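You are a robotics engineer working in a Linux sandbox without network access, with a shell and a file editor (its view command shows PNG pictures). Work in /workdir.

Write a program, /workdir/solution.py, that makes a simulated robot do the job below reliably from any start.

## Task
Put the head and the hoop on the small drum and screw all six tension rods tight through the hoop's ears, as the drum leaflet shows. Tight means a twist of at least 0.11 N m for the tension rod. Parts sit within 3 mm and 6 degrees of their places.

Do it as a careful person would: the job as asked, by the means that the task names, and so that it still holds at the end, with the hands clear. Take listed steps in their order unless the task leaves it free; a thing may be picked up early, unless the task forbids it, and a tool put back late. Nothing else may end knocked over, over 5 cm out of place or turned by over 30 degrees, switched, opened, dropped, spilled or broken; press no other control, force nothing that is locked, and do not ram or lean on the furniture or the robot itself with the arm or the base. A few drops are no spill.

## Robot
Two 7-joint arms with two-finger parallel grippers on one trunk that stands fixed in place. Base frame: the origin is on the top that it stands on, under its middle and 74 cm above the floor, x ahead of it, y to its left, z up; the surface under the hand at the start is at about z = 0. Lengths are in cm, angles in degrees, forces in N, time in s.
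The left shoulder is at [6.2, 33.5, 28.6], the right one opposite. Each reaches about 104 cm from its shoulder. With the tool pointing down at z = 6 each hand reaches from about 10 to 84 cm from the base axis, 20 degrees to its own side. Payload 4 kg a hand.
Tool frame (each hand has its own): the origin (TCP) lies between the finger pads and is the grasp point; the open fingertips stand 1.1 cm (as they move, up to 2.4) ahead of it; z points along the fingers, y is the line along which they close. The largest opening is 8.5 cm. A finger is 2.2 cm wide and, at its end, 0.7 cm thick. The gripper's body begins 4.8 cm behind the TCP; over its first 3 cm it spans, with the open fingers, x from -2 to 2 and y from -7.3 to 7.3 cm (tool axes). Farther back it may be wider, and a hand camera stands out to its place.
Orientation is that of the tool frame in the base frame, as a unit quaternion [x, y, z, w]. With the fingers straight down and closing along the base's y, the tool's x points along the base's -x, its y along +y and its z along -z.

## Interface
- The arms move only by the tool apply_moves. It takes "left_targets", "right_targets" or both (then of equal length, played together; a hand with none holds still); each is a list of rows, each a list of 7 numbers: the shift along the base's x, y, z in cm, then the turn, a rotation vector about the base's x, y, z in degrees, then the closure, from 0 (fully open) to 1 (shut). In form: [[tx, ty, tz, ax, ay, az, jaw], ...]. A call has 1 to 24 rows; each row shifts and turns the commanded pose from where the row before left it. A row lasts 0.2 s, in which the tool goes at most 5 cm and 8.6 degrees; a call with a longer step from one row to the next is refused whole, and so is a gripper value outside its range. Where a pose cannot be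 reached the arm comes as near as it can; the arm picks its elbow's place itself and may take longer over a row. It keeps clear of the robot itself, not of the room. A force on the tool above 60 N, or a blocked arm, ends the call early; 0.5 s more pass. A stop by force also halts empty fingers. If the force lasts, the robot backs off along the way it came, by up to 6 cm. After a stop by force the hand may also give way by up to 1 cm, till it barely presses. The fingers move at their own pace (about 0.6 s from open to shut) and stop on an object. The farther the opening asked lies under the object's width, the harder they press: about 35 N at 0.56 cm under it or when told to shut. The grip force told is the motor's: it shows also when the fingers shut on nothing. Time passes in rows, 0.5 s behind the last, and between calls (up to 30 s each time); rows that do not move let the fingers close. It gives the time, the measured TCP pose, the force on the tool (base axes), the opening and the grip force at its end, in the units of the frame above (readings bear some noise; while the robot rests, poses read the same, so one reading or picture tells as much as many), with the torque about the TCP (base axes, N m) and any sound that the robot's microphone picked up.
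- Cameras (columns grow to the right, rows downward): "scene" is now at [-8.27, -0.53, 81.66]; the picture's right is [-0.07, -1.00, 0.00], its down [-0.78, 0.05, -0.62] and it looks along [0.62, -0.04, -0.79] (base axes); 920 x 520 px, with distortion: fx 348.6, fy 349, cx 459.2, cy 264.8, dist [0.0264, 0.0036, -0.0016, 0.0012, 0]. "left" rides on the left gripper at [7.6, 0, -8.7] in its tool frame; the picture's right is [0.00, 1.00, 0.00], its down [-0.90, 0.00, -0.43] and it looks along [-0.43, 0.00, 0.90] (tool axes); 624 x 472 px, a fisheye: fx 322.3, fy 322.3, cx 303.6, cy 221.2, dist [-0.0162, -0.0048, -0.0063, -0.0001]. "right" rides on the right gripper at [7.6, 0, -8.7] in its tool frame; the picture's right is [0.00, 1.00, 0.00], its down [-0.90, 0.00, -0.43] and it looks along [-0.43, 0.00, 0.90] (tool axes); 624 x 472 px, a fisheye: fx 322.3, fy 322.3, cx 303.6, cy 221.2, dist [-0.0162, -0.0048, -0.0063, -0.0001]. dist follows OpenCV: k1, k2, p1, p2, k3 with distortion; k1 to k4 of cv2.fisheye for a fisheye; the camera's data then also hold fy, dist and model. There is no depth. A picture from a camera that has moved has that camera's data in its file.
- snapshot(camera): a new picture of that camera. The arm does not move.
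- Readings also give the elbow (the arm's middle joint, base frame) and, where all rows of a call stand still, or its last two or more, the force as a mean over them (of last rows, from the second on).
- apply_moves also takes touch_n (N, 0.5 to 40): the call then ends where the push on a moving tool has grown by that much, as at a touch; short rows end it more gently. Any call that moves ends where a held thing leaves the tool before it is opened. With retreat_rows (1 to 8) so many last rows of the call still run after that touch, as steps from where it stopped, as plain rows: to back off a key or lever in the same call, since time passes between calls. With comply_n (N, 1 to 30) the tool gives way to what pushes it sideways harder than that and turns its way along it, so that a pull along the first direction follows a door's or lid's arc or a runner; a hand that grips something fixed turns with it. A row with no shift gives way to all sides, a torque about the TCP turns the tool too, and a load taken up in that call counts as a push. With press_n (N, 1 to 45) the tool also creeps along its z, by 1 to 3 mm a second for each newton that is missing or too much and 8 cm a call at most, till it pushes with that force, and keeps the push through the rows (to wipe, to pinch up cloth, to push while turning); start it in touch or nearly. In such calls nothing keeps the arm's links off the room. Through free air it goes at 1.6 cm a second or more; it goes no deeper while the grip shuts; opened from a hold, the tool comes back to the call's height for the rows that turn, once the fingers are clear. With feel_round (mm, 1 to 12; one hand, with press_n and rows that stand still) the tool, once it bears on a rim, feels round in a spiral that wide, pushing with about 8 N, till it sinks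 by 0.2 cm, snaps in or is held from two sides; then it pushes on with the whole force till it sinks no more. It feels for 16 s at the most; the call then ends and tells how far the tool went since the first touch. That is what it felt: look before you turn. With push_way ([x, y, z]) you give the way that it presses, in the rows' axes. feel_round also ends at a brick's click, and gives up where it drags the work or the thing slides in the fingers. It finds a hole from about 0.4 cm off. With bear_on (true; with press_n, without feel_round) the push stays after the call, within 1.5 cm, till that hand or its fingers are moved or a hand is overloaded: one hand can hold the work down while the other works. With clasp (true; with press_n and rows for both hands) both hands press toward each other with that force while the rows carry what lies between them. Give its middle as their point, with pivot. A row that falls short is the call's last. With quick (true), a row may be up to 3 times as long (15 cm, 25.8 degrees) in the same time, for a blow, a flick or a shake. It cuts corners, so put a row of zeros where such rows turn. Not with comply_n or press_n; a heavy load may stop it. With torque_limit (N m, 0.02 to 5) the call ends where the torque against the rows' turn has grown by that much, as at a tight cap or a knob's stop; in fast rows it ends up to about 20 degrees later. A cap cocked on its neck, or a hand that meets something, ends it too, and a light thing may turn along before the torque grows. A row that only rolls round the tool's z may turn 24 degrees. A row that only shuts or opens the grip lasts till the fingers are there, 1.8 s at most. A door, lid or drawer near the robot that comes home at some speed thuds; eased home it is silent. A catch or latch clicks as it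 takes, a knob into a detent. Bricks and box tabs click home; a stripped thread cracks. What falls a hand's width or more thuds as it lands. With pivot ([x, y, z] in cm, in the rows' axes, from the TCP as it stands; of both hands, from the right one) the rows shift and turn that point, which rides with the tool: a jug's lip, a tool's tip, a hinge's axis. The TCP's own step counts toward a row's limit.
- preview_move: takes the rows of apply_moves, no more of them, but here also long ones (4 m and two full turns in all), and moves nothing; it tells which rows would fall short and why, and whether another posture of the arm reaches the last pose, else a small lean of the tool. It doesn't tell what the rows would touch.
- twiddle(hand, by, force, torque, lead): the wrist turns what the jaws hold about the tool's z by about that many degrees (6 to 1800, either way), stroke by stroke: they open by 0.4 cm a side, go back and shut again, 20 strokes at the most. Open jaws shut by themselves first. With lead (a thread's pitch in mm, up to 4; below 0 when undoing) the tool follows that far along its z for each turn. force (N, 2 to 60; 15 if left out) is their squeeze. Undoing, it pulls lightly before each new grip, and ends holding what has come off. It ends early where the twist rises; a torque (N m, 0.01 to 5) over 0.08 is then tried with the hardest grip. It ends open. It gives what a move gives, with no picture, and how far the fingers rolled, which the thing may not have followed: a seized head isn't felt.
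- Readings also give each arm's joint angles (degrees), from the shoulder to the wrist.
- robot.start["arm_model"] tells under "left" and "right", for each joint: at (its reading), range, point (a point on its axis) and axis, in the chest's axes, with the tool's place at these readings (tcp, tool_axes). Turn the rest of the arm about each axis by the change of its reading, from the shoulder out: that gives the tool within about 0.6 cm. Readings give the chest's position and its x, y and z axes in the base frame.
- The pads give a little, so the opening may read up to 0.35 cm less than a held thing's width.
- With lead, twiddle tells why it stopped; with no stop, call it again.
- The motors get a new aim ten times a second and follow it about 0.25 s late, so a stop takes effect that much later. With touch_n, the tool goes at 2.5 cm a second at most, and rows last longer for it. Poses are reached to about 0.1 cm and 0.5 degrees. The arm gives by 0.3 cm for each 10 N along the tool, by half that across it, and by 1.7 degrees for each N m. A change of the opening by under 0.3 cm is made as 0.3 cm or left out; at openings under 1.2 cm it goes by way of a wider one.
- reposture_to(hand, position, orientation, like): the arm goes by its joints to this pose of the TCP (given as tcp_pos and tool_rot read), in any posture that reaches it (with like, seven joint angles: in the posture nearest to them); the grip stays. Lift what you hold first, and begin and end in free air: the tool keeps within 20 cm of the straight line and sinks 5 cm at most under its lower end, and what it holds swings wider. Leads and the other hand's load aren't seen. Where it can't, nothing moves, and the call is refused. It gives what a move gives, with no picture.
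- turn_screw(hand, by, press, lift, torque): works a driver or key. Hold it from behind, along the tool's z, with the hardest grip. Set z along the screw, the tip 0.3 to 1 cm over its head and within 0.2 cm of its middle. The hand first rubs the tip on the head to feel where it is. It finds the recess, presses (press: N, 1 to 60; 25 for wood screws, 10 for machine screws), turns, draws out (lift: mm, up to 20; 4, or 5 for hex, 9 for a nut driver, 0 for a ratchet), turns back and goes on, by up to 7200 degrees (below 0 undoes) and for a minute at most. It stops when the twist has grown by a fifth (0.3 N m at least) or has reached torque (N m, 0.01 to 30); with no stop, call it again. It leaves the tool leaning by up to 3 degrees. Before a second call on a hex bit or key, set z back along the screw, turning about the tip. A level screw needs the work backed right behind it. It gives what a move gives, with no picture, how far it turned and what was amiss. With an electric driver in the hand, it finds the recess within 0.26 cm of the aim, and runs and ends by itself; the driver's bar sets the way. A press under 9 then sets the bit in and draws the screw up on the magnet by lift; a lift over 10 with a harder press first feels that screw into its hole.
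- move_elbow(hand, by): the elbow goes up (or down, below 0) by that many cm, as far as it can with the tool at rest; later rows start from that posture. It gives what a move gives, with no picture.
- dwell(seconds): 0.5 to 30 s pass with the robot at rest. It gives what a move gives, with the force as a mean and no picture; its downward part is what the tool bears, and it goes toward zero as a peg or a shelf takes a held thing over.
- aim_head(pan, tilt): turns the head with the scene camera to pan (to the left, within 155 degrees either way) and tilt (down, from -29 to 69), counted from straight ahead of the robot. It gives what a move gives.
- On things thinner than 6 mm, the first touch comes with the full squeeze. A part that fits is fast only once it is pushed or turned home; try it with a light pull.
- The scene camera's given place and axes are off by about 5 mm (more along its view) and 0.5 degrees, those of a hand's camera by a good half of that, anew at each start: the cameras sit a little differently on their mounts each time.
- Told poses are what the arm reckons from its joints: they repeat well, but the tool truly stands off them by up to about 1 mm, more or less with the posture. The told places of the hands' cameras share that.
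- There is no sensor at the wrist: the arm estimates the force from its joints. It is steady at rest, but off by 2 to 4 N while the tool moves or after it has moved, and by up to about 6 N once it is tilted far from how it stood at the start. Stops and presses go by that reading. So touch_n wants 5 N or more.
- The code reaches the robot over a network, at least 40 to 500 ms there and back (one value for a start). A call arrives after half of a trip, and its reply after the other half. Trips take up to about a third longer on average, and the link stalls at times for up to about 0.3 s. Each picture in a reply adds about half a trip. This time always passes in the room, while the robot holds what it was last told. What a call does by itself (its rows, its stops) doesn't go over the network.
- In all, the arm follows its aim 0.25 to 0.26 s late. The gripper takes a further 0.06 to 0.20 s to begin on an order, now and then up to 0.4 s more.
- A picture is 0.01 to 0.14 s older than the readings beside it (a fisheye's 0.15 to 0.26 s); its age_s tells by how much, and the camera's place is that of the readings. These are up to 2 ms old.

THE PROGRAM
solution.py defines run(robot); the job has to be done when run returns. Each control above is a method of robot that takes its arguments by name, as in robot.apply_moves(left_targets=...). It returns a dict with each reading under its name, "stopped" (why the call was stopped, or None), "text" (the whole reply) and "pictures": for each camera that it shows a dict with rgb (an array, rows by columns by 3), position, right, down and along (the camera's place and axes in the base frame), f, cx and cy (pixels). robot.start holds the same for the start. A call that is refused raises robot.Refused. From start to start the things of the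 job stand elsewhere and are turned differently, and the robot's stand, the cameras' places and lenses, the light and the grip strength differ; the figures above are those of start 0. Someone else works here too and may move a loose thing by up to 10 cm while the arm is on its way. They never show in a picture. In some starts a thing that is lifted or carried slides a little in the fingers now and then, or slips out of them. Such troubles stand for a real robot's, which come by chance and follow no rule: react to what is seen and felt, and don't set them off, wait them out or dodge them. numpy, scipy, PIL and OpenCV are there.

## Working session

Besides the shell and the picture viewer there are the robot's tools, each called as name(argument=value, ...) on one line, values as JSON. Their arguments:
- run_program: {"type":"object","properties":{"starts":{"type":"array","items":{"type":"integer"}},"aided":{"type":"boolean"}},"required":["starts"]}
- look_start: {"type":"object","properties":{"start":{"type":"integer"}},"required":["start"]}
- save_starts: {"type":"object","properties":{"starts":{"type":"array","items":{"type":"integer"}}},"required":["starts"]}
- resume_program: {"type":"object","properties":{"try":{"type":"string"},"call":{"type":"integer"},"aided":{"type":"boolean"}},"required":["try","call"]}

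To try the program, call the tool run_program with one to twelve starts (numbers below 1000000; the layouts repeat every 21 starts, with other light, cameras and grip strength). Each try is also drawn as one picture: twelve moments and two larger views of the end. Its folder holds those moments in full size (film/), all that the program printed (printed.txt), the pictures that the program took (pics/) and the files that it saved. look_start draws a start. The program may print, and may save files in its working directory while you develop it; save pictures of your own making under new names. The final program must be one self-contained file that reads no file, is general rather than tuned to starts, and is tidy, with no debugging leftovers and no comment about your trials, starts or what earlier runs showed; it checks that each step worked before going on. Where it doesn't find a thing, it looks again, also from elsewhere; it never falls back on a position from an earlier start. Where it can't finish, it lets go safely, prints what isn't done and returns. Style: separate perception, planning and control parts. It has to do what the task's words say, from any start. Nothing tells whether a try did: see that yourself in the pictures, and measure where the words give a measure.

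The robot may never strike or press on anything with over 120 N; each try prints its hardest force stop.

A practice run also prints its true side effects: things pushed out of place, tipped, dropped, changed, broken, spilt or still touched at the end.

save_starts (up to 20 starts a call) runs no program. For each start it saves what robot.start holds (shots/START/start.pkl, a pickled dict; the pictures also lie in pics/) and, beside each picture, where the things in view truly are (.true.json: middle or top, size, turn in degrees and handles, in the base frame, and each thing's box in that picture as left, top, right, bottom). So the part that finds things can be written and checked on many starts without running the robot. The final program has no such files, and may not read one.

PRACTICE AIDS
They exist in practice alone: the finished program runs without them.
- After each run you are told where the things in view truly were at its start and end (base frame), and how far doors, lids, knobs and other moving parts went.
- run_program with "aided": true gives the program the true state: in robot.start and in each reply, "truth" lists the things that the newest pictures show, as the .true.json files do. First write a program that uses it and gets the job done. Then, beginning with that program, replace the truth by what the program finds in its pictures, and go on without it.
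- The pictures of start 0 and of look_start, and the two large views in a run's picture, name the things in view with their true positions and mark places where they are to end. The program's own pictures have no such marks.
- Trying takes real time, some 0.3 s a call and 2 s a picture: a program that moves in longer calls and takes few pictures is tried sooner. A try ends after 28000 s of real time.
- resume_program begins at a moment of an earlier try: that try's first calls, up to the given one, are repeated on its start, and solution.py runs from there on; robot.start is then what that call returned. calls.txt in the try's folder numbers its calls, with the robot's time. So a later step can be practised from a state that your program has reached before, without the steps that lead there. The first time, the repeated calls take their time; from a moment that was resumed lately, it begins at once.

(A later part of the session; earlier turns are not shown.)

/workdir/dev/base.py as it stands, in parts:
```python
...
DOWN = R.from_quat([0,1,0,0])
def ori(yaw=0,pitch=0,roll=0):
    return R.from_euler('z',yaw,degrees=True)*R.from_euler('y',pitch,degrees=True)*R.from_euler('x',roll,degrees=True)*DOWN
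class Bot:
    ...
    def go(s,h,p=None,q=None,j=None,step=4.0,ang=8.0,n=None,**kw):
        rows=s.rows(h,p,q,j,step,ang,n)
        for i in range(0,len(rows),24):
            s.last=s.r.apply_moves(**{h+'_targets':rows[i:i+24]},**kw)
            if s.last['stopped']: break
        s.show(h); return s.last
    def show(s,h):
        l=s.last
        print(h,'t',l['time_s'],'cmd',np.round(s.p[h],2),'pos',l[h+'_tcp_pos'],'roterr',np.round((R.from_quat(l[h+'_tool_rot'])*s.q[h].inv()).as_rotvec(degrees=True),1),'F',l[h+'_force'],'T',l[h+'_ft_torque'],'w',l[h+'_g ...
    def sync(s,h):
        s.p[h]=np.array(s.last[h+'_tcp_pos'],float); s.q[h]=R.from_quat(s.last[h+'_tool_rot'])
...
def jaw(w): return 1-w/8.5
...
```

resume_program(try="007_start0", call=72, aided=true)

```text
start 0: the program ran to its end; ended at 152 s after 49 calls; force stops 0; side effects: drum rod3 is still touched; picture: runs/008_start0/film.png
truly, at the start (base frame, cm): drum head middle [47.0, -27.0, 4.5], turned 90.0 degrees; drum hoop middle [47.0, 24.0, 2.1], turned 90.0 degrees; tension rod middle [63.8, -16.5, 4.7], turned -180.0 degrees; tension rod middle [63.8, -23.0, 4.7], turned -180.0 degrees; tension rod middle [63.8, -29.5, 4.7], turned -180.0 degrees; tension rod middle [63.8, 13.5, 4.7], turned -180.0 degrees; tension rod middle [63.8, 20.0, 4.7], turned -180.0 degrees; tension rod middle [63.8, 26.5, 4.7], turned -180.0 degrees; drum leaflet middle [19.0, -2.2, 13.3], turned 84.0 degrees; small drum shell middle [50.0, -1.5, 5.3], turned 90.0 degrees; small drum tray middle [52.0, -1.5, 2.5], turned 90.0 degrees; reel deck zero button middle [59.2, -67.5, 15.4], slid to -0.0 (shut 0.0, open 0.2)
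truly, at the end (base frame, cm): drum head middle [50.1, -1.4, 9.0], turned 89.0 degrees; drum hoop middle [50.1, -1.3, 10.1], turned 90.0 degrees; tension rod middle [63.8, -16.5, 4.7], turned -180.0 degrees; tension rod middle [63.8, -23.0, 4.7], turned -180.0 degrees; tension rod middle [63.8, -29.5, 4.7], turned -180.0 degrees; tension rod middle [50.1, 7.9, 9.8], turned -90.0 degrees; tension rod middle [63.8, 20.0, 4.7], turned -180.0 degrees; small drum shell middle [50.1, -1.4, 5.3], turned 90.0 degrees; small drum tray middle [52.0, -1.5, 2.5], turned 90.0 degrees; drum leaflet middle [19.0, -2.2, 13.3], turned 84.0 degrees; reel deck zero button middle [59.2, -67.5, 15.4], slid to -0.0 (shut 0.0, open 0.2)
truly, parts that move: reel deck zero button slides from 0 (shut) to 2 (open) mm: -0 at the start, -0 to -0 on the way, -0 at the end
] yaw 179.7 F [0.4, 1.3, 0.4] T [0.27, 0.04, -0.02] w 0.79 35.2 J [19.7, 37.2, -16.2, 88.0, 12.2, 56.6, -39.2] None
t 127.3 roll 90 pos [50.26, 8.25, 13.99] yaw 89.7 F [-1.0, 5.8, 0.7] T [0.13, 0.0, -0.03] w 0.79 34.8 J [-1.8, 50.1, -58.6, 86.8, 44.9, 68.8, 25.9] None
   ROD [50.2, 8.0, 9.9] -90.0 0 [6.6, 13.1]
   SHELL [50.1, -1.3, 5.3] 89.0
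t 129.1 roll 0 pos [50.27, 8.25, 14.0] yaw 89.5 F [0.3, 0.3, 0.9] T [-0.05, 0.1, -0.08] w 3.79 0.0 J [-1.8, 50.0, -58.4, 86.9, 44.7, 68.7, 26.2] None
t 132.0 roll -180 pos [50.09, 7.82, 13.94] yaw -90.0 F [0.3, -0.4, 1.6] T [0.03, -0.02, -0.08] w 3.79 0.2 J [67.8, 55.6, 75.5, 89.9, -54.8, 78.1, -76.2] None
t 133.2 roll 0 pos [50.14, 7.89, 13.92] yaw -90.0 F [2.3, 0.3, 1.0] T [-0.04, -0.19, -0.11] w 0.79 34.9 J [67.7, 55.5, 75.4, 90.0, -54.7, 77.9, -76.1] None
t 134.9 roll 90 pos [49.97, 8.08, 13.9] yaw 179.5 F [-4.0, 2.9, 3.2] T [0.41, -0.36, -0.14] w 0.79 34.8 J [33.9, 35.9, 6.8, 88.8, -4.2, 55.7, -25.5] None
t 137.0 roll 90 pos [50.33, 8.14, 13.86] yaw 89.6 F [0.7, 6.9, 0.5] T [-0.07, 0.06, -0.02] w 0.79 35.0 J [-2.9, 52.0, -62.0, 86.8, 48.0, 70.5, 23.7] None
   ROD [50.3, 7.9, 9.9] 90.0 0 [6.6, 13.1]
   SHELL [50.1, -1.4, 5.3] 89.0
t 138.8 roll 0 pos [50.31, 8.14, 13.85] yaw 89.4 F [1.6, 1.5, 0.0] T [-0.21, 0.24, 0.04] w 3.77 0.0 J [-2.9, 51.9, -61.9, 87.0, 47.9, 70.2, 24.0] None
t 141.7 roll -180 pos [50.12, 7.82, 13.88] yaw -89.8 F [0.3, -0.7, -0.8] T [-0.04, -0.12, 0.0] w 3.77 0.0 J [66.7, 53.5, 71.9, 89.8, -52.3, 75.8, -77.8] None
t 143.0 roll 0 pos [50.25, 7.88, 13.9] yaw -90.0 F [3.9, 0.0, -0.9] T [-0.25, 0.01, -0.08] w 0.79 34.9 J [66.6, 53.5, 71.8, 89.8, -52.3, 75.6, -77.8] None
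t 144.7 roll 90 pos [50.17, 8.01, 13.84] yaw 179.5 F [2.1, 1.6, 1.0] T [0.26, -0.4, 0.19] w 0.79 34.8 J [31.3, 36.0, 2.9, 88.4, -1.8, 55.5, -27.4] None
t 146.8 roll 90 pos [50.1, 8.06, 13.79] yaw 89.8 F [-2.0, 2.4, -0.7] T [0.07, -0.23, 0.01] w 0.79 34.5 J [-3.8, 53.9, -65.5, 87.0, 50.6, 72.4, 21.5] None
   ROD [50.1, 7.9, 9.8] -90.0 0 [6.5, 13.0]
   SHELL [50.0, -1.4, 5.3] 90.0
t 148.2 roll 0 pos [50.1, 7.87, 13.74] yaw 89.8 F [0.3, -0.2, -1.0] T [-0.04, 0.0, 0.05] w 3.77 0.2 J [-3.5, 53.9, -65.2, 86.9, 50.5, 72.3, 21.5] None
t 151.1 roll -180 pos [50.12, 7.8, 13.71] yaw -90.2 F [0.7, 0.5, -0.6] T [0.12, 0.02, 0.02] w 3.77 0.1 J [66.0, 51.8, 68.5, 89.9, -49.6, 73.2, -79.6] None
t 152.3 roll 0 pos [50.09, 7.84, 13.73] yaw -90.3 F [-0.4, -0.4, -0.5] T [0.31, 0.04, 0.03] w 0.79 34.4 J [65.9, 51.7, 68.4, 89.9, -49.5, 73.2, -79.6] None
```

```bash
cd /workdir; cat runs/008_start0/printed.txt | cut -c1-220
```

```text
t 73.7 roll 0 pos [50.03, 7.95, 14.54] yaw -90.3 F [-1.0, -1.0, 1.0] T [0.0, -0.24, 0.32] w 0.79 34.7 J [43.9, 36.6, 23.7, 88.6, -16.6, 58.3, -105.3] None
t 75.5 roll 90 pos [50.09, 7.96, 14.51] yaw -179.9 F [-1.2, 1.6, 0.8] T [-0.05, -0.03, -0.09] w 0.79 34.8 J [3.2, 44.6, -46.9, 86.7, 34.8, 64.1, -57.5] None
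t 77.8 roll 90 pos [50.06, 7.95, 14.47] yaw 89.8 F [0.5, -0.5, -0.4] T [0.24, 0.15, 0.0] w 0.79 34.7 J [-6.9, 67.4, -87.5, 86.5, 67.5, 89.1, 11.2] None
   ROD [50.0, 7.9, 10.1] 90.0 0 [6.9, 13.4]
   SHELL [50.0, -1.4, 5.3] 90.0
t 79.2 roll 0 pos [50.06, 7.88, 14.49] yaw 89.8 F [0.3, 0.5, 0.6] T [0.02, 0.2, -0.05] w 3.79 0.0 J [-6.8, 67.4, -87.5, 86.4, 67.5, 89.1, 11.1] None
t 82.2 roll -180 pos [50.1, 7.84, 14.52] yaw -89.9 F [-0.9, -1.3, -0.1] T [0.04, -0.11, -0.14] w 3.79 0.0 J [55.4, 40.8, 43.7, 88.9, -30.4, 62.6, -94.5] None
t 83.4 roll 0 pos [50.05, 7.88, 14.49] yaw -90.0 F [-1.5, -0.1, -0.9] T [0.05, -0.01, 0.0] w 0.79 34.6 J [55.2, 40.8, 43.5, 88.9, -30.4, 62.7, -94.5] None
t 85.1 roll 90 pos [50.01, 8.01, 14.44] yaw 179.8 F [-3.3, 1.8, 1.4] T [0.33, -0.06, 0.03] w 0.79 34.7 J [13.0, 38.9, -27.8, 87.4, 20.4, 58.8, -46.0] None
t 87.3 roll 90 pos [50.15, 8.08, 14.4] yaw 89.8 F [-1.5, 4.0, -0.1] T [0.36, -0.13, 0.07] w 0.79 34.7 J [-4.8, 55.4, -69.0, 86.4, 52.8, 75.2, 20.3] None
   ROD [50.1, 7.9, 10.1] -90.0 0 [6.8, 13.3]
   SHELL [50.0, -1.4, 5.3] 89.0
t 89.4 roll 0 pos [50.16, 8.08, 14.41] yaw 89.5 F [-1.4, -1.1, 0.2] T [0.22, -0.13, 0.05] w 3.79 0.1 J [-4.8, 55.3, -69.0, 86.4, 52.7, 75.1, 20.6] None
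t 92.3 roll -180 pos [50.09, 7.81, 14.41] yaw -89.8 F [0.3, -1.2, -0.5] T [0.13, -0.2, -0.05] w 3.79 0.1 J [65.0, 49.7, 65.7, 89.2, -46.7, 72.4, -82.1] None
t 93.5 roll 0 pos [50.12, 7.91, 14.38] yaw -89.8 F [1.2, 0.4, 1.3] T [0.07, -0.18, 0.02] w 0.79 34.9 J [64.9, 49.6, 65.6, 89.2, -46.6, 72.3, -82.0] None
t 95.2 roll 90 pos [50.1, 7.97, 14.35] yaw 179.9 F [0.2, 2.5, 2.7] T [0.24, -0.23, -0.03] w 0.79 35.1 J [26.8, 35.9, -4.6, 87.9, 3.7, 56.3, -32.5] None
t 97.3 roll 90 pos [50.11, 8.02, 14.3] yaw 89.6 F [-2.5, 3.8, 0.4] T [0.11, -0.3, 0.01] w 0.79 34.3 J [-5.4, 57.3, -72.0, 86.5, 55.3, 77.1, 18.7] None
   ROD [50.1, 7.9, 10.0] 90.0 0 [6.8, 13.3]
   SHELL [50.0, -1.4, 5.3] 90.0
t 98.9 roll 0 pos [50.11, 8.02, 14.31] yaw 89.4 F [-0.6, 0.3, -0.8] T [-0.17, -0.23, -0.02] w 3.79 0.0 J [-5.4, 57.2, -71.9, 86.5, 55.2, 77.0, 18.9] None
t 102.4 roll -180 pos [50.08, 7.94, 14.23] yaw -90.2 F [-0.4, -0.1, 0.0] T [-0.05, -0.09, -0.07] w 3.79 0.0 J [63.6, 47.7, 62.0, 89.8, -44.3, 69.6, -83.3] None
t 104.4 roll 0 pos [50.07, 7.94, 14.24] yaw -90.2 F [-1.2, 1.7, 0.6] T [-0.03, -0.09, -0.05] w 0.79 35.3 J [63.7, 47.7, 62.0, 89.8, -44.2, 69.6, -83.3] None
t 106.1 roll 90 pos [50.07, 7.98, 14.2] yaw 179.7 F [-1.3, 1.7, 1.6] T [0.03, -0.24, -0.14] w 0.79 34.7 J [24.5, 36.3, -8.3, 87.9, 6.2, 56.3, -34.3] None
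t 108.2 roll 90 pos [50.24, 8.01, 14.15] yaw 89.9 F [-0.9, 3.0, 1.0] T [0.17, -0.25, 0.08] w 0.79 34.6 J [-6.0, 59.5, -75.2, 86.4, 58.1, 79.2, 16.8] None
   ROD [50.2, 7.9, 10.0] -90.0 0 [6.7, 13.2]
   SHELL [50.1, -1.4, 5.3] 89.0
t 109.4 roll 0 pos [50.12, 7.89, 14.15] yaw 89.9 F [-0.5, -1.3, 0.0] T [0.05, 0.02, 0.03] w 3.79 0.0 J [-5.8, 59.3, -75.0, 86.5, 58.0, 79.1, 16.7] None
t 112.2 roll -180 pos [50.09, 7.86, 14.14] yaw -90.0 F [-1.4, -1.3, 0.3] T [0.28, -0.31, -0.05] w 3.79 0.0 J [62.4, 46.5, 58.8, 89.7, -42.0, 68.0, -85.3] None
t 113.4 roll 0 pos [50.12, 7.85, 14.12] yaw -90.2 F [1.1, -0.9, 0.5] T [0.09, -0.19, -0.06] w 0.79 35.3 J [62.4, 46.4, 58.6, 89.7, -41.9, 67.9, -85.2] None
t 115.1 roll 90 pos [49.98, 8.03, 14.09] yaw 179.7 F [-3.3, 0.2, 1.4] T [0.31, -0.12, -0.18] w 0.79 34.5 J [22.1, 36.6, -12.2, 88.1, 9.0, 56.3, -36.6] None
t 117.2 roll 90 pos [50.38, 8.16, 14.03] yaw 90.0 F [-1.1, 4.4, 0.0] T [0.04, -0.35, -0.01] w 0.79 34.6 J [-6.6, 61.4, -78.0, 86.7, 60.8, 81.2, 15.2] None
   ROD [50.3, 7.9, 10.0] 90.0 0 [6.7, 13.2]
   SHELL [50.1, -1.4, 5.3] 89.0
t 119.4 roll 0 pos [50.47, 8.2, 14.03] yaw 90.0 F [-0.8, -0.9, -0.6] T [0.0, -0.21, 0.03] w 3.79 0.0 J [-6.7, 61.3, -77.9, 86.6, 60.6, 81.0, 15.5] None
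t 122.2 roll -180 pos [50.09, 7.81, 14.06] yaw -89.8 F [-0.4, -1.5, -1.1] T [0.04, -0.11, -0.09] w 3.79 0.2 J [60.9, 45.1, 55.1, 89.4, -39.2, 66.5, -87.7] None
t 123.4 roll 0 pos [50.21, 7.89, 14.11] yaw -89.8 F [1.5, 0.3, -0.7] T [-0.28, -0.31, -0.22] w 0.79 35.1 J [60.8, 45.0, 55.0, 89.5, -39.0, 66.2, -87.6] None
t 125.1 roll 90 pos [50.05, 8.07, 14.04] yaw 179.7 F [0.4, 1.3, 0.4] T [0.27, 0.04, -0.02] w 0.79 35.2 J [19.7, 37.2, -16.2, 88.0, 12.2, 56.6, -39.2] None
t 127.3 roll 90 pos [50.26, 8.25, 13.99] yaw 89.7 F [-1.0, 5.8, 0.7] T [0.13, 0.0, -0.03] w 0.79 34.8 J [-1.8, 50.1, -58.6, 86.8, 44.9, 68.8, 25.9] None
   ROD [50.2, 8.0, 9.9] -90.0 0 [6.6, 13.1]
   SHELL [50.1, -1.3, 5.3] 89.0
t 129.1 roll 0 pos [50.27, 8.25, 14.0] yaw 89.5 F [0.3, 0.3, 0.9] T [-0.05, 0.1, -0.08] w 3.79 0.0 J [-1.8, 50.0, -58.4, 86.9, 44.7, 68.7, 26.2] None
t 132.0 roll -180 pos [50.09, 7.82, 13.94] yaw -90.0 F [0.3, -0.4, 1.6] T [0.03, -0.02, -0.08] w 3.79 0.2 J [67.8, 55.6, 75.5, 89.9, -54.8, 78.1, -76.2] None
t 133.2 roll 0 pos [50.14, 7.89, 13.92] yaw -90.0 F [2.3, 0.3, 1.0] T [-0.04, -0.19, -0.11] w 0.79 34.9 J [67.7, 55.5, 75.4, 90.0, -54.7, 77.9, -76.1] None
t 134.9 roll 90 pos [49.97, 8.08, 13.9] yaw 179.5 F [-4.0, 2.9, 3.2] T [0.41, -0.36, -0.14] w 0.79 34.8 J [33.9, 35.9, 6.8, 88.8, -4.2, 55.7, -25.5] None
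t 137.0 roll 90 pos [50.33, 8.14, 13.86] yaw 89.6 F [0.7, 6.9, 0.5] T [-0.07, 0.06, -0.02] w 0.79 35.0 J [-2.9, 52.0, -62.0, 86.8, 48.0, 70.5, 23.7] None
   ROD [50.3, 7.9, 9.9] 90.0 0 [6.6, 13.1]
   SHELL [50.1, -1.4, 5.3] 89.0
t 138.8 roll 0 pos [50.31, 8.14, 13.85] yaw 89.4 F [1.6, 1.5, 0.0] T [-0.21, 0.24, 0.04] w 3.77 0.0 J [-2.9, 51.9, -61.9, 87.0, 47.9, 70.2, 24.0] None
t 141.7 roll -180 pos [50.12, 7.82, 13.88] yaw -89.8 F [0.3, -0.7, -0.8] T [-0.04, -0.12, 0.0] w 3.77 0.0 J [66.7, 53.5, 71.9, 89.8, -52.3, 75.8, -77.8] None
t 143.0 roll 0 pos [50.25, 7.88, 13.9] yaw -90.0 F [3.9, 0.0, -0.9] T [-0.25, 0.01, -0.08] w 0.79 34.9 J [66.6, 53.5, 71.8, 89.8, -52.3, 75.6, -77.8] None
t 144.7 roll 90 pos [50.17, 8.01, 13.84] yaw 179.5 F [2.1, 1.6, 1.0] T [0.26, -0.4, 0.19] w 0.79 34.8 J [31.3, 36.0, 2.9, 88.4, -1.8, 55.5, -27.4] None
t 146.8 roll 90 pos [50.1, 8.06, 13.79] yaw 89.8 F [-2.0, 2.4, -0.7] T [0.07, -0.23, 0.01] w 0.79 34.5 J [-3.8, 53.9, -65.5, 87.0, 50.6, 72.4, 21.5] None
   ROD [50.1, 7.9, 9.8] -90.0 0 [6.5, 13.0]
   SHELL [50.0, -1.4, 5.3] 90.0
t 148.2 roll 0 pos [50.1, 7.87, 13.74] yaw 89.8 F [0.3, -0.2, -1.0] T [-0.04, 0.0, 0.05] w 3.77 0.2 J [-3.5, 53.9, -65.2, 86.9, 50.5, 72.3, 21.5] None
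t 151.1 roll -180 pos [50.12, 7.8, 13.71] yaw -90.2 F [0.7, 0.5, -0.6] T [0.12, 0.02, 0.02] w 3.77 0.1 J [66.0, 51.8, 68.5, 89.9, -49.6, 73.2, -79.6] None
t 152.3 roll 0 pos [50.09, 7.84, 13.73] yaw -90.3 F [-0.4, -0.4, -0.5] T [0.31, 0.04, 0.03] w 0.79 34.4 J [65.9, 51.7, 68.4, 89.9, -49.5, 73.2, -79.6] None
```

```bash
cd /workdir; tail -3 runs/008_start0/calls.txt | cut -c1-100;  cat dev/base.py > solution.py; cat >> solution.py <<'EOF'
def run(robot):
    b=Bot(robot)
    h='left'
    def rod():
        r=robot.snapshot(camera='left')
        for t in r['truth']:
            if 'rod' in t['name'] and t['centre'][0]<60: print('   ROD',t['centre'],t['yaw'],t['tilt'],t['foot_top_z'])
            if 'shell' in t['name']: print('   SHELL',t['centre'],t['yaw'])
    def roll(deg,n,j,dz=0,**kw):
        b.last=robot.apply_moves(left_targets=[[0,0,dz/n,0,0,-deg/n,j]]*n+[[0,0,0,0,0,0,j]]*kw.pop('rest',0),**kw)
        l=b.last; yaw=(R.from_quat(l[h+'_tool_rot'])*DOWN.inv()).as_euler('zyx',degrees=True)[0]
        print('t',l['time_s'],'roll',deg,n,'pos',l[h+'_tcp_pos'],'yaw %.1f'%yaw,'F',l[h+'_force'],'T',l[h+'_ft_torque'],'w',l[h+'_gripper_width'],'J',l[h+'_joint angles'],l['stopped'])
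    o=jaw(3.8)
    roll(0,1,o)
    b.go('left',[50.05,7.9,13.9],ori(270),j=o)
    b.last=robot.move_elbow(hand=h,by=25); b.show(h)
    for n in (24,21,18,15,12):
        roll(180,n,o); roll(-180,n,o)
    b.last=robot.move_elbow(hand=h,by=25); b.show(h)
    for i in range(6):
        roll(0,1,1)
        for k in range(6):
            roll(30,4,1,dz=-0.008)
            if abs(b.last['left_ft_torque'][2])>0.45: break
        else:
            rod(); roll(0,1,o); roll(-180,22,o); continue
        rod(); roll(0,1,o); rod()
        break
EOF
```

```text
119 148.2 s apply_moves
120 151.1 s apply_moves
121 152.3 s apply_moves
```

resume_program(try="008_start0", call=121, aided=true)

```text
start 0: the program ran to its end; ended at 273 s after 60 calls; force stops 0; side effects: none; picture: runs/009_start0/film.png
truly, at the start (base frame, cm): drum head middle [47.0, -27.0, 4.5], turned 90.0 degrees; drum hoop middle [47.0, 24.0, 2.1], turned 90.0 degrees; tension rod middle [63.8, -16.5, 4.7], turned -180.0 degrees; tension rod middle [63.8, -23.0, 4.7], turned -180.0 degrees; tension rod middle [63.8, -29.5, 4.7], turned -180.0 degrees; tension rod middle [63.8, 13.5, 4.7], turned -180.0 degrees; tension rod middle [63.8, 20.0, 4.7], turned -180.0 degrees; tension rod middle [63.8, 26.5, 4.7], turned -180.0 degrees; drum leaflet middle [19.0, -2.2, 13.3], turned 84.0 degrees; small drum shell middle [50.0, -1.5, 5.3], turned 90.0 degrees; small drum tray middle [52.0, -1.5, 2.5], turned 90.0 degrees; reel deck zero button middle [59.2, -67.5, 15.4], slid to -0.0 (shut 0.0, open 0.2)
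truly, at the end (base frame, cm): drum head middle [42.1, 2.6, 9.0], turned 32.0 degrees; drum hoop middle [42.1, 2.6, 10.1], turned 33.0 degrees; tension rod middle [63.8, -16.5, 4.7], turned -180.0 degrees; tension rod middle [63.8, -23.0, 4.7], turned -180.0 degrees; tension rod middle [63.8, -29.5, 4.7], turned -180.0 degrees; tension rod middle [49.9, 7.6, 9.6], turned -148.0 degrees; tension rod middle [63.8, 20.0, 4.7], turned -180.0 degrees; tension rod middle [63.8, 26.5, 4.7], turned -180.0 degrees; small drum shell middle [42.0, 2.6, 5.3], turned 32.0 degrees; small drum tray middle [52.0, -1.5, 2.5], turned 90.0 degrees; drum leaflet middle [19.0, -2.2, 13.3], turned 84.0 degrees; reel deck zero button middle [59.2, -67.5, 15.4], slid to -0.0 (shut 0.0, open 0.2)
truly, parts that move: reel deck zero button slides from 0 (shut) to 2 (open) mm: -0 at the start, -0 to -0 on the way, -0 at the end
pos [50.02, 7.95, 13.93] yaw 90.4 F [0.3, 0.0, 0.0] T [0.04, -0.2, -0.08] w 3.79 J [9.7, 40.9, -34.0, 87.5, 25.6, 59.6, 39.2] None
t 251.2 roll -180 22 pos [50.04, 7.96, 13.88] yaw -89.6 F [-1.2, -1.0, 0.6] T [0.32, -0.33, 0.02] w 3.79 J [37.3, 36.1, 13.0, 88.9, -9.6, 56.0, -111.7] None
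t 252.4 roll 0 1 pos [50.02, 7.98, 13.89] yaw -89.7 F [-1.0, -0.8, 1.6] T [0.32, -0.12, 0.03] w 0.79 J [37.3, 36.0, 13.0, 89.0, -9.6, 55.9, -111.7] None
t 254.0 roll 30 4 pos [49.99, 7.99, 13.88] yaw -120.1 F [0.0, 0.4, 0.7] T [-0.04, 0.11, -0.17] w 0.79 J [32.5, 36.0, 5.2, 88.6, -4.1, 55.8, -85.8] None
t 255.4 roll 30 4 pos [49.96, 8.0, 13.88] yaw -150.0 F [-2.2, -0.5, 0.4] T [0.1, 0.01, -0.18] w 0.79 J [27.0, 36.3, -3.8, 88.2, 2.5, 55.9, -61.5] None
t 256.8 roll 30 4 pos [50.0, 8.02, 13.87] yaw -179.8 F [-3.5, -0.2, 0.0] T [0.28, -0.14, -0.02] w 0.79 J [22.6, 37.1, -11.3, 87.6, 8.1, 56.8, -36.4] None
t 258.2 roll 30 4 pos [50.01, 8.08, 13.85] yaw 150.1 F [-1.3, 1.2, 1.6] T [0.14, -0.17, -0.13] w 0.79 J [17.9, 37.9, -18.9, 87.6, 13.7, 57.2, -10.7] None
t 259.6 roll 30 4 pos [50.03, 8.09, 13.84] yaw 120.3 F [-1.6, 1.9, 1.3] T [0.04, -0.34, -0.11] w 0.79 J [13.8, 39.3, -26.3, 87.4, 19.5, 58.3, 14.4] None
t 261.0 roll 30 4 pos [50.2, 8.08, 13.83] yaw 90.6 F [2.4, 2.7, -0.3] T [0.3, -0.01, 0.07] w 0.79 J [9.8, 40.9, -33.5, 87.3, 25.3, 59.5, 39.4] None
   ROD [50.2, 7.9, 9.6] -89.0 0 [6.3, 12.8]
   SHELL [50.1, -1.4, 5.3] 89.0
t 262.2 roll 0 1 pos [49.99, 7.96, 13.94] yaw 90.2 F [-0.5, -0.8, 0.3] T [0.09, -0.16, -0.01] w 3.79 J [9.9, 40.7, -33.7, 87.6, 25.3, 59.5, 39.6] None
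t 267.2 roll -180 22 pos [49.99, 7.97, 13.96] yaw -89.8 F [0.5, -1.5, -1.0] T [0.22, -0.08, -0.13] w 3.79 J [37.5, 36.1, 13.3, 88.8, -9.9, 56.3, -111.4] None
t 268.4 roll 0 1 pos [50.09, 7.99, 13.91] yaw -89.8 F [1.5, -0.2, -1.5] T [0.04, -0.34, -0.18] w 0.79 J [37.5, 36.1, 13.3, 89.0, -9.7, 55.9, -111.4] None
t 269.9 roll 30 4 pos [50.06, 7.68, 13.94] yaw -119.3 F [4.0, -5.7, -0.3] T [0.09, -0.02, 0.37] w 0.84 J [32.4, 35.9, 4.5, 88.6, -3.5, 55.3, -87.4] None
t 271.5 roll 30 4 pos [49.93, 7.62, 13.9] yaw -149.4 F [-1.4, -5.5, -0.4] T [0.51, -0.4, 0.48] w 0.84 J [27.8, 36.2, -3.1, 88.1, 2.0, 55.8, -62.0] None
   ROD [49.9, 7.6, 9.6] -148.0 0 [6.3, 12.8]
   SHELL [42.1, 2.6, 5.3] 32.0
t 273.3 roll 0 1 pos [49.92, 7.61, 13.89] yaw -149.5 F [0.9, 0.1, -0.9] T [0.18, -0.07, 0.14] w 3.79 J [27.8, 36.2, -3.2, 88.2, 2.0, 55.7, -62.0] None
   ROD [49.9, 7.6, 9.6] -148.0 0 [6.3, 12.8]
   SHELL [42.0, 2.6, 5.3] 32.0
```

```bash
cd /workdir; cat runs/009_start0/printed.txt | cut -c1-220
```

```text
t 153.5 roll 0 1 pos [50.09, 7.83, 13.75] yaw -90.3 F [0.7, -0.5, -0.6] T [0.32, 0.01, 0.03] w 3.77 J [65.9, 51.7, 68.4, 89.9, -49.5, 73.2, -79.6] None
left t 154.3 cmd [50.05  7.9  13.9 ] pos [50.01, 7.97, 13.93] roterr [ 0.2 -0.   0.2] F [0.9, 0.5, 0.0] T [0.01, -0.02, -0.02] w 3.77 0.0 J [66.0, 51.5, 68.6, 90.0, -49.4, 73.3, -80.0] stop None []
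left t 156.6 cmd [50.05  7.9  13.9 ] pos [50.06, 7.99, 13.95] roterr [-0.3  0.   0.2] F [0.6, -0.8, -1.9] T [0.1, 0.02, -0.09] w 3.77 0.0 J [44.9, 37.2, 25.5, 89.3, -18.4, 57.5, -104.3] stop None []
t 162.0 roll 180 24 pos [50.08, 7.96, 13.94] yaw 90.2 F [-0.5, -1.0, -0.9] T [0.08, -0.08, 0.05] w 3.77 J [16.4, 38.3, -21.8, 87.6, 16.1, 57.4, 47.1] None
t 167.4 roll -180 24 pos [50.03, 7.91, 13.9] yaw -89.7 F [-1.0, 0.8, 0.4] T [-0.18, -0.13, -0.02] w 3.77 J [44.9, 37.2, 25.2, 89.4, -18.1, 57.2, -104.6] None
t 172.2 roll 180 21 pos [50.07, 7.99, 13.88] yaw 90.0 F [-0.1, 0.1, -0.6] T [0.08, -0.2, -0.09] w 3.77 J [15.9, 38.3, -22.3, 87.9, 16.3, 57.0, 47.2] None
t 177.1 roll -180 21 pos [50.04, 7.89, 13.89] yaw -89.7 F [0.4, -0.8, 0.6] T [0.2, 0.02, -0.15] w 3.77 J [44.6, 37.2, 24.8, 89.3, -17.9, 57.3, -104.8] None
t 181.3 roll 180 18 pos [50.06, 8.0, 13.86] yaw 90.2 F [0.5, -0.5, -0.1] T [0.18, 0.02, 0.03] w 3.77 J [15.9, 38.4, -22.5, 87.7, 16.6, 57.3, 46.9] None
t 185.5 roll -180 18 pos [50.05, 7.97, 13.91] yaw -89.5 F [0.8, -1.1, -0.6] T [0.03, 0.0, -0.1] w 3.77 J [44.6, 37.1, 24.7, 89.3, -17.6, 57.2, -105.2] None
t 189.1 roll 180 15 pos [50.02, 8.01, 13.88] yaw 90.1 F [-0.3, -1.6, 0.1] T [0.34, -0.11, 0.03] w 3.77 J [16.0, 38.3, -22.6, 87.9, 17.0, 57.2, 46.4] None
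t 192.7 roll -180 15 pos [50.03, 7.95, 13.9] yaw -89.6 F [-0.1, -1.6, 0.1] T [0.18, -0.22, -0.05] w 3.77 J [44.4, 37.1, 24.4, 89.4, -17.5, 57.1, -105.3] None
t 196.0 roll 180 12 pos [50.06, 7.9, 13.96] yaw 90.0 F [-0.1, -0.4, -1.1] T [0.04, 0.06, -0.02] w 3.77 J [9.1, 41.2, -35.1, 87.3, 26.3, 60.0, 39.1] None
t 199.4 roll -180 12 pos [50.04, 7.86, 13.94] yaw -89.7 F [-1.1, 0.1, -0.1] T [-0.05, -0.19, -0.18] w 3.77 J [58.3, 43.0, 49.7, 89.8, -35.7, 63.8, -90.3] None
left t 201.5 cmd [50.05  7.9  13.9 ] pos [50.06, 8.0, 13.91] roterr [-0.2 -0.1  0.2] F [-0.7, 1.0, 1.1] T [-0.2, -0.15, -0.1] w 3.77 0.1 J [37.0, 36.0, 12.3, 89.0, -8.9, 55.8, -112.2] stop None []
t 202.7 roll 0 1 pos [50.09, 7.97, 13.91] yaw -89.8 F [0.9, -1.0, 0.5] T [0.08, -0.21, 0.01] w 0.79 J [37.1, 36.0, 12.4, 89.0, -9.0, 55.7, -112.2] None
t 204.1 roll 30 4 pos [50.08, 7.97, 13.9] yaw -119.7 F [0.0, 0.0, 0.8] T [0.0, -0.28, -0.03] w 0.79 J [32.2, 35.9, 4.7, 88.6, -3.6, 55.6, -86.7] None
t 205.6 roll 30 4 pos [50.07, 7.99, 13.89] yaw -150.0 F [1.4, 0.3, -1.1] T [0.07, 0.08, 0.16] w 0.79 J [27.5, 36.2, -3.0, 88.2, 1.9, 55.7, -61.0] None
t 207.0 roll 30 4 pos [50.07, 8.0, 13.88] yaw -179.9 F [-0.7, 0.3, 0.4] T [0.03, -0.19, -0.11] w 0.79 J [22.9, 36.8, -10.5, 87.9, 7.5, 56.2, -35.7] None
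t 208.4 roll 30 4 pos [50.08, 8.01, 13.86] yaw 150.2 F [-2.2, 2.3, 0.5] T [0.1, -0.35, 0.02] w 0.79 J [17.7, 38.0, -19.5, 87.5, 14.4, 57.2, -11.5] None
t 209.8 roll 30 4 pos [50.08, 8.04, 13.86] yaw 120.5 F [-0.4, 2.8, 1.3] T [0.15, -0.03, 0.07] w 0.79 J [13.5, 39.4, -26.9, 87.4, 20.1, 58.3, 13.7] None
t 211.2 roll 30 4 pos [50.1, 8.04, 13.85] yaw 90.2 F [0.4, 1.8, -1.1] T [0.28, -0.06, 0.22] w 0.79 J [9.4, 41.1, -34.4, 87.4, 25.9, 59.7, 39.3] None
   ROD [50.1, 7.9, 9.7] 90.0 0 [6.5, 13.0]
   SHELL [50.1, -1.4, 5.3] 90.0
t 212.6 roll 0 1 pos [50.0, 7.93, 13.95] yaw 90.2 F [-0.2, -0.7, -0.8] T [0.15, -0.07, 0.0] w 3.79 J [9.5, 41.0, -34.4, 87.4, 25.8, 59.8, 39.2] None
t 217.6 roll -180 22 pos [50.08, 8.01, 13.89] yaw -89.7 F [0.6, -0.2, 0.7] T [0.04, 0.06, -0.01] w 3.79 J [37.2, 36.0, 12.7, 89.1, -9.2, 55.6, -112.0] None
t 218.8 roll 0 1 pos [50.07, 8.0, 13.88] yaw -89.8 F [0.3, 0.2, 0.2] T [-0.02, 0.03, 0.0] w 0.79 J [37.2, 36.0, 12.7, 89.1, -9.2, 55.7, -111.9] None
t 220.2 roll 30 4 pos [50.08, 8.0, 13.87] yaw -119.8 F [-0.2, -0.6, -0.2] T [0.02, -0.09, 0.04] w 0.79 J [32.3, 35.9, 4.9, 88.6, -3.8, 55.6, -86.3] None
t 221.7 roll 30 4 pos [50.08, 8.0, 13.86] yaw -149.7 F [0.2, -0.4, -0.3] T [0.24, -0.26, -0.07] w 0.79 J [27.6, 36.2, -2.7, 88.2, 1.7, 55.8, -61.0] None
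t 223.8 roll 30 4 pos [50.08, 8.0, 13.85] yaw 180.0 F [0.1, 0.1, -1.1] T [0.1, -0.25, -0.15] w 0.79 J [23.1, 36.9, -10.2, 87.8, 7.4, 56.3, -35.5] None
t 225.2 roll 30 4 pos [50.03, 7.98, 13.87] yaw 150.3 F [0.1, 1.9, -0.7] T [-0.1, 0.05, 0.01] w 0.79 J [17.9, 38.0, -19.3, 87.5, 14.1, 57.2, -11.4] None
t 226.6 roll 30 4 pos [50.01, 7.97, 13.87] yaw 120.0 F [0.5, -0.5, -3.8] T [0.0, -0.09, -0.07] w 0.79 J [13.6, 39.3, -26.8, 87.4, 19.9, 58.3, 14.2] None
t 228.0 roll 30 4 pos [50.06, 8.01, 13.82] yaw 90.2 F [1.5, 1.1, -0.9] T [0.23, 0.02, 0.04] w 0.79 J [9.5, 41.1, -34.2, 87.4, 25.6, 59.7, 39.5] None
   ROD [50.0, 8.0, 9.7] -90.0 0 [6.4, 12.9]
   SHELL [50.0, -1.3, 5.3] 90.0
t 230.2 roll 0 1 pos [50.03, 7.92, 13.89] yaw 90.3 F [0.7, 0.1, -0.2] T [-0.27, -0.06, -0.07] w 3.79 J [9.6, 41.1, -34.2, 87.3, 25.5, 59.8, 39.4] None
t 235.2 roll -180 22 pos [50.04, 8.01, 13.91] yaw -89.6 F [0.4, -0.8, 0.8] T [0.18, -0.08, -0.19] w 3.79 J [37.3, 36.2, 12.9, 88.6, -9.4, 56.4, -111.9] None
t 236.4 roll 0 1 pos [50.01, 8.01, 13.9] yaw -89.7 F [-0.9, -0.3, 1.4] T [0.09, -0.12, -0.14] w 0.79 J [37.3, 36.3, 12.9, 88.6, -9.4, 56.4, -111.8] None
t 237.8 roll 30 4 pos [49.99, 8.01, 13.89] yaw -119.8 F [-1.9, 0.1, 1.2] T [0.14, -0.23, -0.07] w 0.79 J [32.7, 35.9, 5.3, 88.6, -3.9, 55.8, -86.4] None
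t 239.2 roll 30 4 pos [49.99, 8.0, 13.87] yaw -149.7 F [-0.5, -0.4, 0.6] T [0.17, -0.18, 0.09] w 0.79 J [28.0, 36.1, -2.3, 88.3, 1.6, 55.8, -61.1] None
t 240.6 roll 30 4 pos [49.99, 8.02, 13.86] yaw -179.8 F [-3.5, 2.0, 2.0] T [0.05, -0.26, -0.1] w 0.79 J [22.4, 36.9, -11.7, 87.9, 8.5, 56.3, -36.7] None
t 242.0 roll 30 4 pos [49.99, 8.03, 13.85] yaw 150.2 F [-0.9, 1.2, 1.8] T [0.07, -0.2, -0.03] w 0.79 J [17.8, 37.9, -19.2, 87.8, 14.1, 57.0, -11.3] None
t 243.4 roll 30 4 pos [50.0, 8.04, 13.83] yaw 120.4 F [-0.4, 1.9, 0.6] T [0.18, -0.07, -0.03] w 0.79 J [13.7, 39.2, -26.6, 87.7, 19.9, 58.0, 13.9] None
t 244.8 roll 30 4 pos [50.02, 8.05, 13.82] yaw 90.4 F [-0.5, 3.5, -0.6] T [-0.06, -0.17, 0.07] w 0.79 J [9.6, 40.9, -34.0, 87.6, 25.6, 59.4, 39.3] None
   ROD [50.0, 8.0, 9.6] 90.0 0 [6.4, 12.9]
   SHELL [50.0, -1.3, 5.3] 90.0
t 246.2 roll 0 1 pos [50.02, 7.95, 13.93] yaw 90.4 F [0.3, 0.0, 0.0] T [0.04, -0.2, -0.08] w 3.79 J [9.7, 40.9, -34.0, 87.5, 25.6, 59.6, 39.2] None
t 251.2 roll -180 22 pos [50.04, 7.96, 13.88] yaw -89.6 F [-1.2, -1.0, 0.6] T [0.32, -0.33, 0.02] w 3.79 J [37.3, 36.1, 13.0, 88.9, -9.6, 56.0, -111.7] None
t 252.4 roll 0 1 pos [50.02, 7.98, 13.89] yaw -89.7 F [-1.0, -0.8, 1.6] T [0.32, -0.12, 0.03] w 0.79 J [37.3, 36.0, 13.0, 89.0, -9.6, 55.9, -111.7] None
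t 254.0 roll 30 4 pos [49.99, 7.99, 13.88] yaw -120.1 F [0.0, 0.4, 0.7] T [-0.04, 0.11, -0.17] w 0.79 J [32.5, 36.0, 5.2, 88.6, -4.1, 55.8, -85.8] None
t 255.4 roll 30 4 pos [49.96, 8.0, 13.88] yaw -150.0 F [-2.2, -0.5, 0.4] T [0.1, 0.01, -0.18] w 0.79 J [27.0, 36.3, -3.8, 88.2, 2.5, 55.9, -61.5] None
t 256.8 roll 30 4 pos [50.0, 8.02, 13.87] yaw -179.8 F [-3.5, -0.2, 0.0] T [0.28, -0.14, -0.02] w 0.79 J [22.6, 37.1, -11.3, 87.6, 8.1, 56.8, -36.4] None
t 258.2 roll 30 4 pos [50.01, 8.08, 13.85] yaw 150.1 F [-1.3, 1.2, 1.6] T [0.14, -0.17, -0.13] w 0.79 J [17.9, 37.9, -18.9, 87.6, 13.7, 57.2, -10.7] None
t 259.6 roll 30 4 pos [50.03, 8.09, 13.84] yaw 120.3 F [-1.6, 1.9, 1.3] T [0.04, -0.34, -0.11] w 0.79 J [13.8, 39.3, -26.3, 87.4, 19.5, 58.3, 14.4] None
t 261.0 roll 30 4 pos [50.2, 8.08, 13.83] yaw 90.6 F [2.4, 2.7, -0.3] T [0.3, -0.01, 0.07] w 0.79 J [9.8, 40.9, -33.5, 87.3, 25.3, 59.5, 39.4] None
   ROD [50.2, 7.9, 9.6] -89.0 0 [6.3, 12.8]
   SHELL [50.1, -1.4, 5.3] 89.0
t 262.2 roll 0 1 pos [49.99, 7.96, 13.94] yaw 90.2 F [-0.5, -0.8, 0.3] T [0.09, -0.16, -0.01] w 3.79 J [9.9, 40.7, -33.7, 87.6, 25.3, 59.5, 39.6] None
t 267.2 roll -180 22 pos [49.99, 7.97, 13.96] yaw -89.8 F [0.5, -1.5, -1.0] T [0.22, -0.08, -0.13] w 3.79 J [37.5, 36.1, 13.3, 88.8, -9.9, 56.3, -111.4] None
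t 268.4 roll 0 1 pos [50.09, 7.99, 13.91] yaw -89.8 F [1.5, -0.2, -1.5] T [0.04, -0.34, -0.18] w 0.79 J [37.5, 36.1, 13.3, 89.0, -9.7, 55.9, -111.4] None
t 269.9 roll 30 4 pos [50.06, 7.68, 13.94] yaw -119.3 F [4.0, -5.7, -0.3] T [0.09, -0.02, 0.37] w 0.84 J [32.4, 35.9, 4.5, 88.6, -3.5, 55.3, -87.4] None
t 271.5 roll 30 4 pos [49.93, 7.62, 13.9] yaw -149.4 F [-1.4, -5.5, -0.4] T [0.51, -0.4, 0.48] w 0.84 J [27.8, 36.2, -3.1, 88.1, 2.0, 55.8, -62.0] None
   ROD [49.9, 7.6, 9.6] -148.0 0 [6.3, 12.8]
   SHELL [42.1, 2.6, 5.3] 32.0
t 273.3 roll 0 1 pos [49.92, 7.61, 13.89] yaw -149.5 F [0.9, 0.1, -0.9] T [0.18, -0.07, 0.14] w 3.79 J [27.8, 36.2, -3.2, 88.2, 2.0, 55.7, -62.0] None
   ROD [49.9, 7.6, 9.6] -148.0 0 [6.3, 12.8]
   SHELL [42.0, 2.6, 5.3] 32.0
```

```bash
cd /workdir; tail -22 runs/009_start0/calls.txt | cut -c1-100;  cat dev/base.py > solution.py; cat >> solution.py <<'EOF'
def run(robot):
    b=Bot(robot)
    h='left'
    def rod():
        r=robot.snapshot(camera='left')
        for t in r['truth']:
            if 'rod' in t['name'] and t['centre'][0]<60: print('   ROD',t['centre'],t['yaw'],t['tilt'],t['foot_top_z'],end='')
        for t in r['truth']:
            if 'shell' in t['name']: print('   SHELL',t['centre'],t['yaw'])
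    def rep(tag):
        l=b.last; yaw=(R.from_quat(l[h+'_tool_rot'])*DOWN.inv()).as_euler('zyx',degrees=True)[0]
        extra=[x for x in l['text'].split('\n') if not x.startswith(('left','right','chest','head','time'))]
        print('t',l['time_s'],tag,'pos',l[h+'_tcp_pos'],'yaw %.1f'%yaw,'F',l[h+'_force'],'T',l[h+'_ft_torque'],'w',l[h+'_gripper_width'],l['stopped'],extra)
    def roll(deg,n,j,dz=0,**kw):
        b.last=robot.apply_moves(left_targets=[[0,0,dz/n,0,0,-deg/n,j]]*n+[[0,0,0,0,0,0,j]]*kw.pop('rest',0),**kw)
        rep('roll %g %d %s'%(deg,n,kw))
    o=jaw(3.8)
    # closed on the wing, half a turn before the seat
    roll(0,1,1)
    for lim in (0.1,0.15,0.2,0.3):
        for n in (14,24):
            b.sync(h); q0=b.q[h]
            roll(160,n,1,torque_limit=lim)
            b.sync(h); b.j[h]=1; b.go(h,q=q0,ang=11)
    rod()
    roll(120,10,1)
    roll(0,1,o); roll(-180,15,o); roll(0,1,1)
    rod()
    roll(72,24,1,torque_limit=0.25); rod()
    roll(-60,6,1); rod()
    b.last=robot.twiddle(hand='left',by=100,force=15,torque=0.2,lead=1.0); rep('twiddle'); rod()
EOF
```

```text
160 242.0 s apply_moves
161 243.4 s apply_moves
162 244.8 s apply_moves
163 244.9 s snapshot
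164 246.2 s apply_moves
165 251.2 s apply_moves
166 252.4 s apply_moves
167 254.0 s apply_moves
168 255.4 s apply_moves
169 256.8 s apply_moves
170 258.2 s apply_moves
171 259.6 s apply_moves
172 261.0 s apply_moves
173 261.1 s snapshot
174 262.2 s apply_moves
175 267.2 s apply_moves
176 268.4 s apply_moves
177 269.9 s apply_moves
178 271.5 s apply_moves
179 271.6 s snapshot
180 273.3 s apply_moves
181 273.4 s snapshot
```

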